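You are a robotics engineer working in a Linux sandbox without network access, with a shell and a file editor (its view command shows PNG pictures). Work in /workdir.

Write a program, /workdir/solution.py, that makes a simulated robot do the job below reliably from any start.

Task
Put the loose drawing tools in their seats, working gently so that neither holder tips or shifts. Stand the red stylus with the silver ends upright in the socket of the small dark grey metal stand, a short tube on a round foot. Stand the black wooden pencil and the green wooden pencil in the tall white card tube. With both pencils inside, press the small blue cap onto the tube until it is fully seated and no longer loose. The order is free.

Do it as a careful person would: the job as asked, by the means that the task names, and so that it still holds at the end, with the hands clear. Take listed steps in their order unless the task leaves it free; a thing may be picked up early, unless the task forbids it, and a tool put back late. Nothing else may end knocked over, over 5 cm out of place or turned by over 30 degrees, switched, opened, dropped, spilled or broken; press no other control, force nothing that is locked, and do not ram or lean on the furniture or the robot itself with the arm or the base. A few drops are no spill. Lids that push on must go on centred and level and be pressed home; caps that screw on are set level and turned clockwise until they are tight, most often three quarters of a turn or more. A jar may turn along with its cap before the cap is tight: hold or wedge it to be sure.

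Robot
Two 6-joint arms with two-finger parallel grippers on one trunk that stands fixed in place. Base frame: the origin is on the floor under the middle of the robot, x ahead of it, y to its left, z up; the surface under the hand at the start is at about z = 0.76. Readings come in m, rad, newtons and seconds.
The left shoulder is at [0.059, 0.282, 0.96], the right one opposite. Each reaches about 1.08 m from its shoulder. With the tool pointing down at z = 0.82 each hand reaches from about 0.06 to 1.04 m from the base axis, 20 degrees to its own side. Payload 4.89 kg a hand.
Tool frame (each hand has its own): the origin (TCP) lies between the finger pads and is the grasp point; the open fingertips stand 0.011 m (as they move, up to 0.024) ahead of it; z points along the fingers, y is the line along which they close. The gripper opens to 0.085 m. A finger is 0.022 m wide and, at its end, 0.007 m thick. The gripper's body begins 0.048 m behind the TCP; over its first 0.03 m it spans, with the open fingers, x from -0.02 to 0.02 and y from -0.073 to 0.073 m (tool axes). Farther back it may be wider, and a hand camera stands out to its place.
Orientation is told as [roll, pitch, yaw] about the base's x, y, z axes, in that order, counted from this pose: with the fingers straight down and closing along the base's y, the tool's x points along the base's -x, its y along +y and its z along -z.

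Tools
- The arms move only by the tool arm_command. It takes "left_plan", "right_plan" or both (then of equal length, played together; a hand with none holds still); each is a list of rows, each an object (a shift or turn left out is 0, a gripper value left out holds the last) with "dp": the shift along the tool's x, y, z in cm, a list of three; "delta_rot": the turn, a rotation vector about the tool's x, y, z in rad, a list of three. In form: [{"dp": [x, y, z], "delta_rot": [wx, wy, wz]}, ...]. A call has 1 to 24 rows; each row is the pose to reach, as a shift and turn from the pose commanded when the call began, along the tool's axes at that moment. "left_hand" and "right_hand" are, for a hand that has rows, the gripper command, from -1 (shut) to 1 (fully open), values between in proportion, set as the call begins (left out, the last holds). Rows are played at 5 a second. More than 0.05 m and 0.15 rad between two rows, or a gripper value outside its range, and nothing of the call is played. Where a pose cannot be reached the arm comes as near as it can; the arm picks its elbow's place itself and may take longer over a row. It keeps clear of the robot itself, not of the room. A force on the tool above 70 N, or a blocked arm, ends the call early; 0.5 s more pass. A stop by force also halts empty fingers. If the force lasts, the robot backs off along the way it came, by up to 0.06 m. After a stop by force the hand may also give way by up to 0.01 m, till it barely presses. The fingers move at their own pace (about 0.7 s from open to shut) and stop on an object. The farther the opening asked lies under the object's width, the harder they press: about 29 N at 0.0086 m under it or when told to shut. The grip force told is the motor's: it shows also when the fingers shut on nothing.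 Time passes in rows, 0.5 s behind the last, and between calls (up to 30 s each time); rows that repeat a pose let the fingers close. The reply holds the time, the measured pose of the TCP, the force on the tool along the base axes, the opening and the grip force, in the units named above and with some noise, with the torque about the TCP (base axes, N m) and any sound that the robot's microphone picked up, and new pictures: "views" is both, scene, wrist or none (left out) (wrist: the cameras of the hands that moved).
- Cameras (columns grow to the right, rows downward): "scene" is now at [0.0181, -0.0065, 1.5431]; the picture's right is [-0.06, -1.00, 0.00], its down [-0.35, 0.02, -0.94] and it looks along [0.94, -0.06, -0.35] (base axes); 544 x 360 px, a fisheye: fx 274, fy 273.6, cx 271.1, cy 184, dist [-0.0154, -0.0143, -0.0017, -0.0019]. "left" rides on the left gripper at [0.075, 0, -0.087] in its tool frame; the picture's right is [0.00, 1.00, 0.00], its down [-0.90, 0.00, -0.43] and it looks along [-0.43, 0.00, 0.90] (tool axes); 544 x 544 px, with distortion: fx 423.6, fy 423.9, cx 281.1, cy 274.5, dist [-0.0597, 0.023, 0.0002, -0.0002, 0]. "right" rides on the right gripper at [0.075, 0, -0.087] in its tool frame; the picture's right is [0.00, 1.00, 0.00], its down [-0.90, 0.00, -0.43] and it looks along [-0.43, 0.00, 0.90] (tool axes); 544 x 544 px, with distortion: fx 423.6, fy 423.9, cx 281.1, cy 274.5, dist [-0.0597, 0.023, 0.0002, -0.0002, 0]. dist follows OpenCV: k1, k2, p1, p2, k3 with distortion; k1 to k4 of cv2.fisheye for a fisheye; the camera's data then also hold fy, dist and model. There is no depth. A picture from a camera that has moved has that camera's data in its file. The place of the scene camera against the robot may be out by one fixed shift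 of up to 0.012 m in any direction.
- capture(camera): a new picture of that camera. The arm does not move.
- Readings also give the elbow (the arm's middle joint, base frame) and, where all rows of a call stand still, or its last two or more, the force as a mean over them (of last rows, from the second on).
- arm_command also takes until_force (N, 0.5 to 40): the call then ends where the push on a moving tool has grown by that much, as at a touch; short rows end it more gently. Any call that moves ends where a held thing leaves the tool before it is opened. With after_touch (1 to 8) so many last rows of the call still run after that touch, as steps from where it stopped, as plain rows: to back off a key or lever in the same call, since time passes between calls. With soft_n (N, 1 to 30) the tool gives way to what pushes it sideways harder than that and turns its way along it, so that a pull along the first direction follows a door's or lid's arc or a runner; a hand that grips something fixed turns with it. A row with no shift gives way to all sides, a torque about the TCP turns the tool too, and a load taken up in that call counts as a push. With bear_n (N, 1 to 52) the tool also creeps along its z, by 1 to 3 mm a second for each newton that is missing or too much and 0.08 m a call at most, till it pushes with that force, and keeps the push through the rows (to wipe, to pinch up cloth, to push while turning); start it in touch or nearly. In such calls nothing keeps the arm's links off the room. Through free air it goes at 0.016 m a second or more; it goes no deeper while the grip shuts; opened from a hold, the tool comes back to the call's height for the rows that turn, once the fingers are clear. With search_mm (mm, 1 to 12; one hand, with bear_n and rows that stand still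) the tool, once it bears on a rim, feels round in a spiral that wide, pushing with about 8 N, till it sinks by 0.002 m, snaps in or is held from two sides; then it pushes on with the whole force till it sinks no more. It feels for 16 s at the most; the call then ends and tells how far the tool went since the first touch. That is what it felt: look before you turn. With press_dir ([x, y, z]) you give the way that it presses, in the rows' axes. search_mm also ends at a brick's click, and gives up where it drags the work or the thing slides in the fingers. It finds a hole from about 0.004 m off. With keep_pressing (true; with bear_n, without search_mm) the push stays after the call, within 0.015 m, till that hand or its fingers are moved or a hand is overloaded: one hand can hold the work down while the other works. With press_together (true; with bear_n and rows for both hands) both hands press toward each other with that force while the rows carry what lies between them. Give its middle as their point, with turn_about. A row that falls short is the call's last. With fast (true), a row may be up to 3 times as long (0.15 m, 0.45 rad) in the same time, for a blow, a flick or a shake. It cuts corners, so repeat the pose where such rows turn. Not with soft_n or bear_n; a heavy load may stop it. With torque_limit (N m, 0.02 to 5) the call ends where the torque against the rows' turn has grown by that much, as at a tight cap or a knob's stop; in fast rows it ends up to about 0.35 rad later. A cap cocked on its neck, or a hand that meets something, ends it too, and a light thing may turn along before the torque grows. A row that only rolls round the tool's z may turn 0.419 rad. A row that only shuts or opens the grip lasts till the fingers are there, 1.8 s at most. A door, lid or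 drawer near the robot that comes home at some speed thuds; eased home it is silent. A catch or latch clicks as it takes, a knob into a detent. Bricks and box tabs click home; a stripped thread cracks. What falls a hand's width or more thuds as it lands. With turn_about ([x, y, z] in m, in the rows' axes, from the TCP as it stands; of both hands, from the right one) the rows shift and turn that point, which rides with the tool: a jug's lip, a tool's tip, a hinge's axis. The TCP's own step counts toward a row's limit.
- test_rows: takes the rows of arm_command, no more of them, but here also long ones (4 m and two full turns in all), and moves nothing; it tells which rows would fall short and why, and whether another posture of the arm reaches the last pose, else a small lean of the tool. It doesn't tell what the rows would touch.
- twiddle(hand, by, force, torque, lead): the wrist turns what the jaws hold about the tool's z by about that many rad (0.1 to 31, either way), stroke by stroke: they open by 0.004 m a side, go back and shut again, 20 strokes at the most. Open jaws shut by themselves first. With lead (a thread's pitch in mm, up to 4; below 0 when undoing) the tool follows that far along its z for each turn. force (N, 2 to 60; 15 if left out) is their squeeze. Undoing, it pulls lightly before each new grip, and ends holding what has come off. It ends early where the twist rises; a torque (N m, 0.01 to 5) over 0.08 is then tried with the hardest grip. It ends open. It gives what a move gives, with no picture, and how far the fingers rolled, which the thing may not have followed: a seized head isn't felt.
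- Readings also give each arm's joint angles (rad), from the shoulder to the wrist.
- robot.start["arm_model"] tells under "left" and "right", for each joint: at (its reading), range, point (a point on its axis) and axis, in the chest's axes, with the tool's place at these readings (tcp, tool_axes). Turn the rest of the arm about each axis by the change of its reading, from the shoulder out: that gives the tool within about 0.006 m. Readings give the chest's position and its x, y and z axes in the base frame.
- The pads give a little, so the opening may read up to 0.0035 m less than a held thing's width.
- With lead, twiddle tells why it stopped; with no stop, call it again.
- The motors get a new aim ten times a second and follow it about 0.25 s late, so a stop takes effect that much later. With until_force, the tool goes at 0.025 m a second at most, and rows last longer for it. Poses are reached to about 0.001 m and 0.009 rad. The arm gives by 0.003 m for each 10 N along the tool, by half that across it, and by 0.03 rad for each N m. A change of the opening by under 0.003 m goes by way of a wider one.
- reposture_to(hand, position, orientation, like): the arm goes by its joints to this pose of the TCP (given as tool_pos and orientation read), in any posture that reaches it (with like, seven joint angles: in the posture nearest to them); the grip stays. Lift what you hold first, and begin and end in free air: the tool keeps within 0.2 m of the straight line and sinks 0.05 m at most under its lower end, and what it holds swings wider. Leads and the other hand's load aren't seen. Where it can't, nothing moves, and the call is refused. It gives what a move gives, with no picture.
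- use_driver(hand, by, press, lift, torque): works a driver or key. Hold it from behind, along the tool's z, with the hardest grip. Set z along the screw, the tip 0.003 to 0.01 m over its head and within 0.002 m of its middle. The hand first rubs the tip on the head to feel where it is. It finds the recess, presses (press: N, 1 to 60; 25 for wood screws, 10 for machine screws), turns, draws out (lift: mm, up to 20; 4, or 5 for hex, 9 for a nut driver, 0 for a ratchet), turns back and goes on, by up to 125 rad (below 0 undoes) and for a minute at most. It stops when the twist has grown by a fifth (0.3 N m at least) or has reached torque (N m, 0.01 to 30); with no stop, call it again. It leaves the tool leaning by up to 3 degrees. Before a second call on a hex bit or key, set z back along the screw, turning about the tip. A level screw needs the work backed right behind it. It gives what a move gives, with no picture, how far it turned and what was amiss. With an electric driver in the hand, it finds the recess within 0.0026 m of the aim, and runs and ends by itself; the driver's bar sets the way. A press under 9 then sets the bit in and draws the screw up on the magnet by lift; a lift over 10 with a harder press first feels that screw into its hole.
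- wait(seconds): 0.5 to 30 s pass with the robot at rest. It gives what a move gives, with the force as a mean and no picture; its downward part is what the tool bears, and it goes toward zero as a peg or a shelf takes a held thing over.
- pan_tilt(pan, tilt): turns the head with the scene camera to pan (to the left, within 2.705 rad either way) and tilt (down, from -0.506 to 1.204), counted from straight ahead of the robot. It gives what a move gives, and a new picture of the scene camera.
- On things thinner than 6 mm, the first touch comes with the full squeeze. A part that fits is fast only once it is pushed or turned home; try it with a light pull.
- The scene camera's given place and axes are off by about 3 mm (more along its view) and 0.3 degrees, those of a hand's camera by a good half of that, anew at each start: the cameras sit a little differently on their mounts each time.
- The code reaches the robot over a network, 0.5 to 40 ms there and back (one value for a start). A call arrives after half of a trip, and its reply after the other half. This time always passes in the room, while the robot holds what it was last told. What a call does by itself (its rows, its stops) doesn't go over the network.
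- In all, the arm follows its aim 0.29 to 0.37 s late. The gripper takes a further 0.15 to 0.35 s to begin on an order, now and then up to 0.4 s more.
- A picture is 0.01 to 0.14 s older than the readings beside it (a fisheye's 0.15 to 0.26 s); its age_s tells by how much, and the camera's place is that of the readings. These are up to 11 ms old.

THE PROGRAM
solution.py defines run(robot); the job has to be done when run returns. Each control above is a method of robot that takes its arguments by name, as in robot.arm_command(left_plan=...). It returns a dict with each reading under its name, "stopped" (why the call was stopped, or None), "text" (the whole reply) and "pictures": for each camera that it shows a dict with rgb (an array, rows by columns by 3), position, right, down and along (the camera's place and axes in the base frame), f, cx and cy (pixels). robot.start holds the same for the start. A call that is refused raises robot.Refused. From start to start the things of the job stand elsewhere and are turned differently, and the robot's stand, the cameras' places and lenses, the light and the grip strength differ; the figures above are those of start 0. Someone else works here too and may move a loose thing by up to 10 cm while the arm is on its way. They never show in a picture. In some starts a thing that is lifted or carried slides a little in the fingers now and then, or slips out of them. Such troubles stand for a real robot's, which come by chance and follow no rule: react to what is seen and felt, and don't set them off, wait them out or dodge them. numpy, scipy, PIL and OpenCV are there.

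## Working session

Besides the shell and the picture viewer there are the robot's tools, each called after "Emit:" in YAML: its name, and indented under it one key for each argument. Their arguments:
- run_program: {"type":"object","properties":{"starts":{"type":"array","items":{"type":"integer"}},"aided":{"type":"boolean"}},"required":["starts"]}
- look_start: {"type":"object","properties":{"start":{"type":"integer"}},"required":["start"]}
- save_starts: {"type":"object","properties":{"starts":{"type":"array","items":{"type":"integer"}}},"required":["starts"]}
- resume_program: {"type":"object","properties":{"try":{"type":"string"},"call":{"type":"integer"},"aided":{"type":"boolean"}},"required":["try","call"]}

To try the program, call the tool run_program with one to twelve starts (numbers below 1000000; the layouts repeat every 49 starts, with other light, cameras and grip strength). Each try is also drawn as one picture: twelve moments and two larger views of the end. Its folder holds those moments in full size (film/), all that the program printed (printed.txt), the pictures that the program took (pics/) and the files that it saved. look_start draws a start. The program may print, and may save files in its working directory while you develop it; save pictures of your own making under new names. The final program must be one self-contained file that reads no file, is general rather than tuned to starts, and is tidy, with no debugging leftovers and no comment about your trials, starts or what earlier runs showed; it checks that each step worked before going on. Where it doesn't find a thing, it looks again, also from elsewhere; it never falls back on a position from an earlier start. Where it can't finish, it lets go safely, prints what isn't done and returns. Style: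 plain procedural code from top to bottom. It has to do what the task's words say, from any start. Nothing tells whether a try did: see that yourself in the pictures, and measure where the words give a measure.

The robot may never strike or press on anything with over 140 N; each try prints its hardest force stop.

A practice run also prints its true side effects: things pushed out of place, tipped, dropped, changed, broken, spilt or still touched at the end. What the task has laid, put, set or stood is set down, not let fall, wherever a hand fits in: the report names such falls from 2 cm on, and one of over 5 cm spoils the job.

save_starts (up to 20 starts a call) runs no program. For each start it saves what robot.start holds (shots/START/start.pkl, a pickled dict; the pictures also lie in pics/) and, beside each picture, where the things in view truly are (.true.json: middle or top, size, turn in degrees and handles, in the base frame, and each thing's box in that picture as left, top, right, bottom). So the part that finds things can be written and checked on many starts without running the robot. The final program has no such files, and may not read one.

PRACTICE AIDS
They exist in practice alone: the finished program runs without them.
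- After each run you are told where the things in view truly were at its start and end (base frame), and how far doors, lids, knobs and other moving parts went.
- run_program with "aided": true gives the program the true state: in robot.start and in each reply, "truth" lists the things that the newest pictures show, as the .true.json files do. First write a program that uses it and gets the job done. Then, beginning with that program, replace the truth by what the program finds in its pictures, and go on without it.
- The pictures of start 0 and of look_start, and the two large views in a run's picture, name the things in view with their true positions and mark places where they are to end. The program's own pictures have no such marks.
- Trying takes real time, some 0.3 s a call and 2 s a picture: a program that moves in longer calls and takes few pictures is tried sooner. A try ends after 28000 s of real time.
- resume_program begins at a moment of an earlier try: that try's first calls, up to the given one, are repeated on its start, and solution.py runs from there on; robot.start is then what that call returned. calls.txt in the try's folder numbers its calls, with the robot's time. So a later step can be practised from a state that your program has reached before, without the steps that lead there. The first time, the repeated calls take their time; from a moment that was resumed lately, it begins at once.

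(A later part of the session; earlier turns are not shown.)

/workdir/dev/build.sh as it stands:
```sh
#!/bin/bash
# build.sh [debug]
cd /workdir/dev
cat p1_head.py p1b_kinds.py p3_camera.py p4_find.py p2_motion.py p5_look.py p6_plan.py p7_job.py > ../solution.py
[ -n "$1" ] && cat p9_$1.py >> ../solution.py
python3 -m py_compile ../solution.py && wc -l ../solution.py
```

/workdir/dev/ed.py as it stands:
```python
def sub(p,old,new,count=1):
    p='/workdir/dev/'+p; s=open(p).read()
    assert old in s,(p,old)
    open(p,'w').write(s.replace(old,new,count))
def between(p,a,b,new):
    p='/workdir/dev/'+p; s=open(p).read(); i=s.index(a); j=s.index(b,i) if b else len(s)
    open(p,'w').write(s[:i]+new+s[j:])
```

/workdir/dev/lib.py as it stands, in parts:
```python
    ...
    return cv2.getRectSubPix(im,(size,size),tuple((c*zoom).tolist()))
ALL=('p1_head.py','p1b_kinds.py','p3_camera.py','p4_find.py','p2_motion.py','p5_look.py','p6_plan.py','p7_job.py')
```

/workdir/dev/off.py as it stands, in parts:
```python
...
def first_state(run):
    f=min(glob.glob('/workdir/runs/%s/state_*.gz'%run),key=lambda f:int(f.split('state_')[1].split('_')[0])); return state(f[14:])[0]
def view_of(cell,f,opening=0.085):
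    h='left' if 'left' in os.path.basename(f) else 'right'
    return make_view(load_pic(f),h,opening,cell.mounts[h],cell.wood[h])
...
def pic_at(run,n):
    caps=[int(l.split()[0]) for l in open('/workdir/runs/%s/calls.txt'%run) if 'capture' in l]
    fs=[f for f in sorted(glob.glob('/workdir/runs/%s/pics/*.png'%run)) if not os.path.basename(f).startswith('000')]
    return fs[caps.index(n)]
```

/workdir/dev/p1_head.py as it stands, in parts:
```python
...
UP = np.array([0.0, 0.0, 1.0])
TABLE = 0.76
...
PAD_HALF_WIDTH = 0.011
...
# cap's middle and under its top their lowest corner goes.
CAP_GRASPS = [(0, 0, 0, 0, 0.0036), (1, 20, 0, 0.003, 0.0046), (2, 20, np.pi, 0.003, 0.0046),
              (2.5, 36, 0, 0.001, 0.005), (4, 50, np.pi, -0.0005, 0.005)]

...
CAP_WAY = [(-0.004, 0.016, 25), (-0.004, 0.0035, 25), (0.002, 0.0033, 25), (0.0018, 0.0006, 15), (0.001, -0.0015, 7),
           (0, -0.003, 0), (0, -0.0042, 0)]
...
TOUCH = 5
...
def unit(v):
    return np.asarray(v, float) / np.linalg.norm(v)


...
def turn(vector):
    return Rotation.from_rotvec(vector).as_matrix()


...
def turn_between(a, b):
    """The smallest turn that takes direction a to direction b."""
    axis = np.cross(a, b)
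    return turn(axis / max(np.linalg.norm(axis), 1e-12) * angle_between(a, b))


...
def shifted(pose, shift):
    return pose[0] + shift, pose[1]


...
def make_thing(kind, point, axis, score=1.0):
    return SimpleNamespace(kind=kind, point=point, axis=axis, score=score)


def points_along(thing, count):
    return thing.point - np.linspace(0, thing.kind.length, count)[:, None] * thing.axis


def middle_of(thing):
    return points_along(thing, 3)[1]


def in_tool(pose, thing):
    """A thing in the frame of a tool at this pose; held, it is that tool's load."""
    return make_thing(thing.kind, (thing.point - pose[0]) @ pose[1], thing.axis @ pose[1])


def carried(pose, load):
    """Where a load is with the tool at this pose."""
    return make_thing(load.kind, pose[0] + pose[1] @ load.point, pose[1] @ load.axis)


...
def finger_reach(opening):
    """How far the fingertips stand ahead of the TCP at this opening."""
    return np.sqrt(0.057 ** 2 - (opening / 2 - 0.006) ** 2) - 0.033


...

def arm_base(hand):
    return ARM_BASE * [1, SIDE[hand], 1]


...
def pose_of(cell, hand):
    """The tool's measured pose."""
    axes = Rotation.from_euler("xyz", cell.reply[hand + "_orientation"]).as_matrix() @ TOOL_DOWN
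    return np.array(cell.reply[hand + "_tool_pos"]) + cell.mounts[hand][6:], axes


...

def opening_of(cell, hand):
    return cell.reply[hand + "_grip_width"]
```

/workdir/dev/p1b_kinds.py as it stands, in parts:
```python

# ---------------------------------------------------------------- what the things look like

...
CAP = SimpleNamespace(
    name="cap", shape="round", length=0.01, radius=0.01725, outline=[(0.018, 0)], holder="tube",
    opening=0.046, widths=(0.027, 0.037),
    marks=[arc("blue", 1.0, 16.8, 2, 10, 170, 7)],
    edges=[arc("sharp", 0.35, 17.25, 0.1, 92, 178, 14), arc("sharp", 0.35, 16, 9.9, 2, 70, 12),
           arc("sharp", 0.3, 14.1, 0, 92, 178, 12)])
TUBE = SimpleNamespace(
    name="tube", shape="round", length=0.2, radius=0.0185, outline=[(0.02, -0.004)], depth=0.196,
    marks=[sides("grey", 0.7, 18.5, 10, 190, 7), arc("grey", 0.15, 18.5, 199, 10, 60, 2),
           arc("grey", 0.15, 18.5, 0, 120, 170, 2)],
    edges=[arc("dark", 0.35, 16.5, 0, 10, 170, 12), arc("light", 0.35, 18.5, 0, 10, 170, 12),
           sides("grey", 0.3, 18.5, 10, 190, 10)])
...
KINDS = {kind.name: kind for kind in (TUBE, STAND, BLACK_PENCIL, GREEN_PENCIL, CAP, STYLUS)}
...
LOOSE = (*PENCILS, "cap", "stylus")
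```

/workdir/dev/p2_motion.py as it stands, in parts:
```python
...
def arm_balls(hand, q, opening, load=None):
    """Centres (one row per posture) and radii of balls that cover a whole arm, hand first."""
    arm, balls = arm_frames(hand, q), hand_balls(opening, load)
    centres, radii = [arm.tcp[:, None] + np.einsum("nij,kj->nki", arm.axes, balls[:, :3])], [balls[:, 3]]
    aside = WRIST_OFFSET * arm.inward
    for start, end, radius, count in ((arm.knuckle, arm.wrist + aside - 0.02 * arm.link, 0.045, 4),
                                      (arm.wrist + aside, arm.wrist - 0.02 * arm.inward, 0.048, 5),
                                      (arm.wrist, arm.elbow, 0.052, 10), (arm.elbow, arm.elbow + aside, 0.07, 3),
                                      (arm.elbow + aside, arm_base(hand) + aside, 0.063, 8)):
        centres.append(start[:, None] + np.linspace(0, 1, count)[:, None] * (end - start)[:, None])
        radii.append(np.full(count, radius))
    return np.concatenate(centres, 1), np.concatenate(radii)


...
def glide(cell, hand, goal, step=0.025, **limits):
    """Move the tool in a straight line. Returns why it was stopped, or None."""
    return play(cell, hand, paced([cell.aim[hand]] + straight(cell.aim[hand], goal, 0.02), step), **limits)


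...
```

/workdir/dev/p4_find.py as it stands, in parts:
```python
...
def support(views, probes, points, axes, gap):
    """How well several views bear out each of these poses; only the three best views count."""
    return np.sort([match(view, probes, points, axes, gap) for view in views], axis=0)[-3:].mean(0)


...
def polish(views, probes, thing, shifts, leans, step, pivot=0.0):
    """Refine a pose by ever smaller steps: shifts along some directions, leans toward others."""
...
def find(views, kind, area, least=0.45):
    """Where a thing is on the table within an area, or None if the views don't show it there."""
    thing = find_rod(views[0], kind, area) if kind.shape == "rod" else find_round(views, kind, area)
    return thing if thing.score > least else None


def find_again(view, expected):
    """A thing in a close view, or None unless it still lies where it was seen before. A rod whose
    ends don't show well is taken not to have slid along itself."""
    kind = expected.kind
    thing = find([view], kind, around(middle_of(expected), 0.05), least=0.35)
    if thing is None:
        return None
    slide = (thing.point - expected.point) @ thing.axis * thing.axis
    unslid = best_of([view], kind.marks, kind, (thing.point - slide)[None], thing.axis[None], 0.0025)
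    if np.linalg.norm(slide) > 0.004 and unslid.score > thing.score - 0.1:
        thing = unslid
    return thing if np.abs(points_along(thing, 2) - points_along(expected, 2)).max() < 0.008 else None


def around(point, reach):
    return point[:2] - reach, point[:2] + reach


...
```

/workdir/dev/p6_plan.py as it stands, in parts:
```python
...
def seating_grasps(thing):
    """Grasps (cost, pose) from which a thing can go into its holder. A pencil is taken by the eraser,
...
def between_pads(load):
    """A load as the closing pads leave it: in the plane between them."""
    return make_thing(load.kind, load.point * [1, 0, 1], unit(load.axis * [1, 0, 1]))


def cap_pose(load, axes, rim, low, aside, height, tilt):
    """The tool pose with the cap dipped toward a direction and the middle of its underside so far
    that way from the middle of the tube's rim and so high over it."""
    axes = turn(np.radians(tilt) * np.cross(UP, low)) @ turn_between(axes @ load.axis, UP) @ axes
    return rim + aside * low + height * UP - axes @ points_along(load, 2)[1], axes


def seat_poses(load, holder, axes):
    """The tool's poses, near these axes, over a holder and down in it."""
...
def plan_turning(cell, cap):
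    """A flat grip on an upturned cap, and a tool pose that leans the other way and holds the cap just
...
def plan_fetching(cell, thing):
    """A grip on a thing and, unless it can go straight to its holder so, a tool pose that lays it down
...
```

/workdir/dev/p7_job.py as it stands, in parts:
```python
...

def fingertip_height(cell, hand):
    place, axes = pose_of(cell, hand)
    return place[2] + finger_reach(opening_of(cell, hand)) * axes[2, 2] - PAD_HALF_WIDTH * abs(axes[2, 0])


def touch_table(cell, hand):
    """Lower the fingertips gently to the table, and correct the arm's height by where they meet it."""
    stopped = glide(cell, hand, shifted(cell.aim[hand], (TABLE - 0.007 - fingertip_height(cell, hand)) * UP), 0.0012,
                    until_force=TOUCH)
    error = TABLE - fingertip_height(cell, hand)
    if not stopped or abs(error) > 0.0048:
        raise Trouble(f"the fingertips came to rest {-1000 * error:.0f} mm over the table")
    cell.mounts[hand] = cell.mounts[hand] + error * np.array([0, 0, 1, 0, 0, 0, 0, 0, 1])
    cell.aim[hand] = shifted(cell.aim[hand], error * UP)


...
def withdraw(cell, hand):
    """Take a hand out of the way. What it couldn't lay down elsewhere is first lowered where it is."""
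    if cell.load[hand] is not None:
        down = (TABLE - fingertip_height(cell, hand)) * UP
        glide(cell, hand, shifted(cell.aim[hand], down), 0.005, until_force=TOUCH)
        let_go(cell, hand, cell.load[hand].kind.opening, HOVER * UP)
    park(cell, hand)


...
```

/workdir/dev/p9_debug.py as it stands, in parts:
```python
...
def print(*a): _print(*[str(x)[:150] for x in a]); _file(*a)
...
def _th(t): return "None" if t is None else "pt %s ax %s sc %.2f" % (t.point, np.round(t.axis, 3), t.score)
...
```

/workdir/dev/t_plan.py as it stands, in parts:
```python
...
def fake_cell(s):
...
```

View /tmp/a.png

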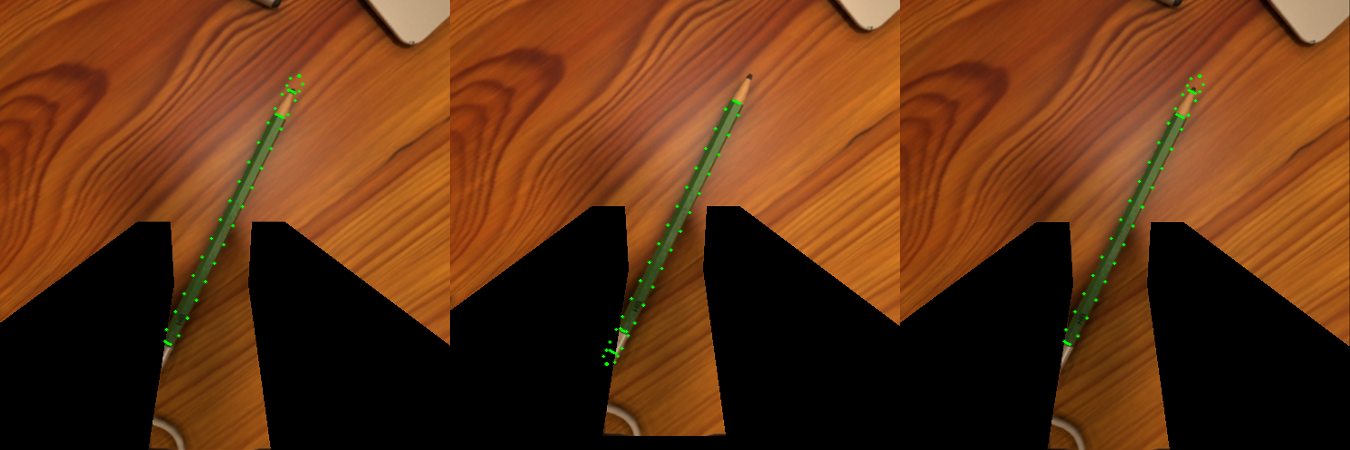

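```bash
cd /workdir/dev && cat > /tmp/e.py <<'E'
from ed import *
between('p4_find.py','def find_again','def around','''def find_again(view, expected):
    """A thing in a close view, or None unless it still lies where it was seen before. A rod with a
    hidden end is taken to lie as before, unless another pose fits clearly better."""
    kind = expected.kind
    thing = find([view], kind, around(middle_of(expected), 0.05), least=0.35)
    if thing is None or np.abs(points_along(thing, 2) - points_along(expected, 2)).max() < 0.008:
        return thing
    if kind.shape == "rod":
        aside = np.cross(UP, expected.axis)
        same = polish([view], kind.marks, expected, [aside], [aside], 0.002, kind.length / 2)
        if support([view], kind.marks, same.point[None], same.axis[None], 0.0025)[0] > thing.score - 0.1:
            return same
    return None


''')
sub('p1_head.py','''CAP_GRASPS = [(0, 0, 0, 0, 0.0036), (1, 20, 0, 0.003, 0.0046), (2, 20, np.pi, 0.003, 0.0046),
              (2.5, 36, 0, 0.001, 0.005), (4, 50, np.pi, -0.0005, 0.005)]''','''CAP_GRASPS = [(0, 0, 0, 0, 0.0068), (1, 20, 0, 0.003, 0.0076), (2, 20, np.pi, 0.003, 0.0076),
              (2.5, 36, 0, 0.001, 0.0075), (4, 50, np.pi, -0.0005, 0.0072)]''')
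sub('p6_plan.py','''    that way from the middle of the tube's rim and so high over it."""
    axes = turn(np.radians(tilt) * np.cross(UP, low)) @ turn_between(axes @ load.axis, UP) @ axes
    return rim + aside * low + height * UP - axes @ points_along(load, 2)[1], axes
''','''    that way from the middle of the tube's rim and so high over it, or as low as the fingertips allow."""
    axes = turn(np.radians(tilt) * np.cross(UP, low)) @ turn_between(axes @ load.axis, UP) @ axes
    pose = rim + aside * low + height * UP - axes @ points_along(load, 2)[1], axes
    return shifted(pose, max(rim[2] + 0.0005 - fingertip_height(pose, 2 * CAP.radius), 0) * UP)
''')
between('p7_job.py','def fingertip_height','def touch_table','')
sub('p1_head.py','''def arm_base(hand):''','''def fingertip_height(pose, opening):
    place, axes = pose
    return place[2] + finger_reach(opening) * axes[2, 2] - PAD_HALF_WIDTH * abs(axes[2, 0])


def arm_base(hand):''')
sub('p1_head.py','''# ---------------------------------------------------------------- what''' if False else '''def opening_of(cell, hand):
    return cell.reply[hand + "_grip_width"]
''','''def opening_of(cell, hand):
    return cell.reply[hand + "_grip_width"]


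def over_table(cell, hand):
    """How high a hand's fingertips read over the table."""
    return fingertip_height(pose_of(cell, hand), opening_of(cell, hand)) - TABLE
''')
sub('p7_job.py','''    stopped = glide(cell, hand, shifted(cell.aim[hand], (TABLE - 0.007 - fingertip_height(cell, hand)) * UP), 0.0012,
                    until_force=TOUCH)
    error = TABLE - fingertip_height(cell, hand)
''','''    under = shifted(cell.aim[hand], -(over_table(cell, hand) + 0.007) * UP)
    stopped = glide(cell, hand, under, 0.0012, until_force=TOUCH)
    error = -over_table(cell, hand)
''')
sub('p7_job.py','''        down = (TABLE - fingertip_height(cell, hand)) * UP
        glide(cell, hand, shifted(cell.aim[hand], down), 0.005, until_force=TOUCH)
''','''        glide(cell, hand, shifted(cell.aim[hand], -over_table(cell, hand) * UP), 0.005, until_force=TOUCH)
''')
E
PYTHONPATH=. python3 /tmp/e.py; cat > /tmp/t4.py <<'E'
exec(open('/workdir/dev/off.py').read())
_log=lambda *a:None; _truth=lambda *a:None
cell=first_state('030_start17'); exp=cell.things['green pencil']; print(_th(exp))
for n in (72,76,80,84,88):
    v=view_of(cell,pic_at('030_start17',n),0.028); print(n,_th(find_again(v,exp)))
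cap=make_thing(CAP,np.array([0.7,0,0.77]),UP); tube=make_thing(TUBE,np.array([0.7,0.2,0.96]),UP)
for cost,pose in seating_grasps(cap)[:5]:
    load=between_pads(in_tool(pose,cap)); poses=seat_poses(load,tube,pose[1]); low=unit((poses[2][0]-poses[0][0])*[1,1,0])
    out=[]
    for step in CAP_WAY:
        p=cap_pose(load,poses[2][1],tube.point,low,*step); c=carried(p,load)
        out.append('%.1f/%.1f'%(1000*(points_along(c,2)[1][2]-0.96),1000*(fingertip_height(p,0.0345)-0.96)))
    print(cost,np.round(load.point,4),out)
E
python3 /tmp/t4.py; cat t_plan.py
```

```text
pt [1.043 0.111 0.764] ax [ 0.444 -0.896  0.   ] sc 0.77
72 pt [1.0433 0.1111 0.764 ] ax [ 0.443 -0.897  0.   ] sc 0.25
76 pt [1.0436 0.1098 0.764 ] ax [ 0.441 -0.898  0.   ] sc 0.52
80 pt [1.0432 0.1111 0.764 ] ax [ 0.44  -0.898  0.   ] sc 0.27
84 pt [1.0432 0.1111 0.764 ] ax [ 0.441 -0.898  0.   ] sc 0.27
88 pt [1.0431 0.1111 0.764 ] ax [ 0.44  -0.898  0.   ] sc 0.31
0 [0.     0.     0.0161] ['16.0/14.3', '3.5/1.8', '3.3/1.6', '0.6/0.8', '-1.3/0.5', '-2.7/0.5', '-2.7/0.5']
1 [0.0056 0.     0.0168] ['16.0/16.9', '3.5/4.4', '3.3/4.2', '0.6/2.1', '-1.5/0.5', '-1.9/0.5', '-1.9/0.5']
2 [-0.0056  0.      0.0168] ['16.0/16.9', '3.5/4.4', '3.3/4.2', '0.6/2.1', '-1.5/0.5', '-1.9/0.5', '-1.9/0.5']
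2.5 [0.0058 0.     0.0174] ['16.0/17.8', '3.5/5.3', '3.3/5.1', '0.6/2.8', '-1.5/0.9', '-2.0/0.5', '-2.0/0.5']
4 [-0.0058  0.      0.0179] ['16.0/18.7', '3.5/6.2', '3.3/6.0', '0.6/3.4', '-1.5/1.3', '-2.3/0.5', '-2.3/0.5']
import sys; sys.path.insert(0,'/workdir/dev')
from lib import *
g=load_code(*ALL); globals().update(g)
def fake_cell(s):
    d=pickle.load(open('/workdir/shots/%d/start.pkl'%s,'rb'))
    cell=SimpleNamespace(robot=None, reply=d, load=dict.fromkeys(SIDE), grip=None, things={}, last_seen={}, seated=set(),
        erasers=[], snapped=False, calibrated=False, mounts=dict.fromkeys(SIDE, np.zeros(9)),
        wood=dict.fromkeys(SIDE, 0), room=np.ones((1, 1)), clutter_height=CLUTTER_HEIGHT, desk_edge=0.55)
    T=true_things('x_start%d'%s)
    for i,(c,y) in enumerate(T['pencils']):
        k=KINDS[PENCILS[i]]; cell.things[PENCILS[i]]=make_thing(k,c+0.086*heading(y),heading(y))
    if 'stylus' in T: c,y=T['stylus']; cell.things['stylus']=make_thing(STYLUS,c+0.0605*heading(y),heading(y))
    if 'cap' in T: cell.things['cap']=make_thing(CAP,T['cap'][0]*[1,1,0]+(TABLE+0.01)*UP,UP)
    for n in ('stand','tube'):
        if n in T: cell.things[n]=make_thing(KINDS[n],T[n][0]*[1,1,0]+(TABLE+KINDS[n].length)*UP,UP)
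    return cell
if __name__=='__main__':
    for hand,side in SIDE.items():
        for x, y, distance, azimuth, lean, spin in SURVEY:
            q=solve_arm(hand,camera_pose((x, side * y, TABLE), distance, *np.radians([side * azimuth, lean, side * spin])))
            print(hand,None if q is None else np.round(q,2))
    for s in map(int,sys.argv[1:]):
        cell=fake_cell(s)
        print(s,{n:np.round(middle_of(t)[:2],2).tolist() for n,t in cell.things.items()})
        for name in (*PENCILS,'cap','stylus'):
            if name not in cell.things or KINDS[name].holder not in cell.things: print('  missing',name); continue
            t0=time.time(); thing=cell.things[name]
            costs={}; grip=direct_grip(cell,name,thing,costs)
            txt='direct %s %.2f'%(grip.hand,grip.cost) if grip else None
            if not grip:
                grasps = seating_grasps(thing) if thing.kind is CAP else carrying_grasps(thing)
                grip, pose = plan_laying(cell, name, grips(cell, name, thing, grasps)[:6], costs)
                txt='RELAY %s %.2f to %s'%(grip.hand,grip.cost,np.round(pose[0],2)) if grip else 'FAIL'
            print('  ',name,{k:round(v,2) for k,v in costs.items()},txt,'%.1fs'%(time.time()-t0))
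            del cell.things[name]
```

```bash
cd /workdir/dev && sed -i 's/erasers=\[\], snapped=False, calibrated=False/erasers=[], tried=[], snapped=False, surveys=1/' t_plan.py && cat > /tmp/t5.py <<'E'
import sys; sys.path.insert(0,'/workdir/dev')
from t_plan import *
import t_plan
out=[]
for s in range(0,30):
    try: cell=fake_cell(s)
    except Exception as e: print(s,'no shot'); continue
    row=[]
    for name in LOOSE:
        if name not in cell.things or KINDS[name].holder not in cell.things: row.append('miss'); continue
        thing=cell.things[name]
        try:
            grip,pose=plan_fetching(cell,thing); row.append('%s%s%.1f'%('R' if pose else '',grip.hand[0],grip.cost))
        except Trouble: row.append('FAIL')
        if name=='cap':
            try: plan_turning(cell,thing); row.append('turnok')
            except Trouble: row.append('TURNFAIL')
        cell.things.pop(name,None)
    print(s,*row,flush=True)
E
(time python3 /tmp/t5.py > /tmp/before.txt) 2>&1 | grep real; cat > /tmp/e.py <<'E'
from ed import *
sub('p2_motion.py','''(arm.wrist + aside, arm.wrist - 0.02 * arm.inward, 0.048, 5),
                                      (arm.wrist, arm.elbow, 0.052, 10), (arm.elbow, arm.elbow + aside, 0.07, 3),
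''','''(arm.wrist + aside, arm.wrist, 0.058, 4), (arm.wrist, arm.wrist, 0.08, 1),
                                      (arm.wrist, arm.elbow, 0.055, 10), (arm.elbow, arm.elbow + aside, 0.07, 3),
''')
E
PYTHONPATH=. python3 /tmp/e.py; python3 /tmp/t5.py > /tmp/after.txt; paste /tmp/before.txt /tmp/after.txt
```

```text
real	1m37.369s
0 l1.5 l1.6 r0.1 turnok l1.9	0 l1.5 l1.6 r0.1 turnok l1.9
1 l1.4 l1.4 r0.8 turnok l4.1	1 l1.4 l1.4 r1.3 turnok l4.1
2 l1.5 l1.5 r1.8 turnok l1.9	2 l1.5 l1.5 r1.8 turnok l1.9
3 l1.4 l1.4 r0.0 turnok r2.1	3 l1.4 l1.4 r0.0 turnok r2.1
4 l1.4 l1.4 r0.0 turnok Rr1.1	4 l1.4 l1.4 r0.0 turnok Rr1.1
5 Rl0.4 Rl0.1 r2.7 turnok Rl0.1	5 Rl0.4 Rl0.1 r2.7 turnok Rl0.1
6 r2.0 l2.3 l0.0 turnok Rl0.3	6 l2.3 l2.3 r0.0 turnok Rl0.3
7 l1.5 l1.5 r1.6 turnok l1.9	7 l1.5 l1.5 r1.6 turnok l1.9
8 l1.4 l1.4 r0.0 turnok r1.9	8 l1.4 l1.4 r0.0 turnok r1.9
9 Rl0.1 Rl0.1 r1.1 turnok Rl0.1	9 Rl0.1 Rl0.1 r1.1 turnok Rl0.1
10 l1.8 l1.8 r0.0 turnok l3.8	10 l1.8 l1.8 r0.0 turnok l3.8
11 l1.5 l1.5 r0.0 turnok l1.9	11 l1.5 l1.5 r0.0 turnok l1.9
12 l1.5 l1.5 r0.7 turnok l1.8	12 l1.5 l1.5 r0.7 turnok l1.8
13 l1.6 Rl0.2 r0.0 turnok r1.9	13 l1.6 Rl0.2 r0.0 turnok r1.9
14 l1.6 l1.6 r0.9 turnok l1.9	14 l1.6 l1.6 r0.9 turnok l1.9
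15 l1.5 l2.2 r1.3 turnok l1.8	15 l1.5 l2.2 r1.3 turnok l1.8
16 l1.5 Rl0.1 r0.0 turnok l1.9	16 l1.5 Rl0.1 r0.0 turnok l1.9
17 r1.7 Rl1.4 r0.1 turnok Rr0.8	17 r1.7 Rl1.4 r0.1 turnok Rr2.6
18 l1.4 l1.4 r0.5 turnok r1.8	18 l1.4 l1.4 r0.5 turnok r1.8
19 l1.4 l1.4 r1.1 turnok l1.9	19 l1.4 l1.4 r1.1 turnok l1.9
20 l2.6 l2.6 r0.0 turnok Rl0.1	20 l2.6 l2.6 r0.0 turnok Rl0.1
21 Rl0.1 Rl0.7 r0.1 turnok l1.8	21 Rl0.1 Rl0.7 r0.1 turnok l1.8
22 l1.4 l2.2 r0.0 turnok Rr0.1	22 l1.4 l2.2 r1.2 turnok Rr0.7
23 l1.4 l1.8 r0.0 turnok r3.6	23 l1.4 l1.8 r0.0 turnok Rl0.1
24 l1.4 Rl0.1 r0.1 turnok l1.8	24 l1.4 Rl0.1 r0.1 turnok l1.8
25 l1.4 l1.4 r2.0 turnok r1.9	25 l1.4 l1.4 r2.0 turnok r1.9
26 l1.5 l1.5 r0.1 turnok Rr1.9	26 l1.5 l1.5 r0.1 turnok Rr1.9
27 l1.4 l1.4 r0.1 turnok Rr0.6	27 l1.4 l1.4 r0.1 turnok Rr1.3
28 l2.0 r1.8 r0.1 turnok r1.8	28 l2.0 r1.8 r0.1 turnok r1.8
29 l1.6 l1.6 miss r1.9	29 l1.6 l1.6 miss r1.9
```

```bash
cd /workdir/dev && ./build.sh debug
```

```text
1626 ../solution.py
```

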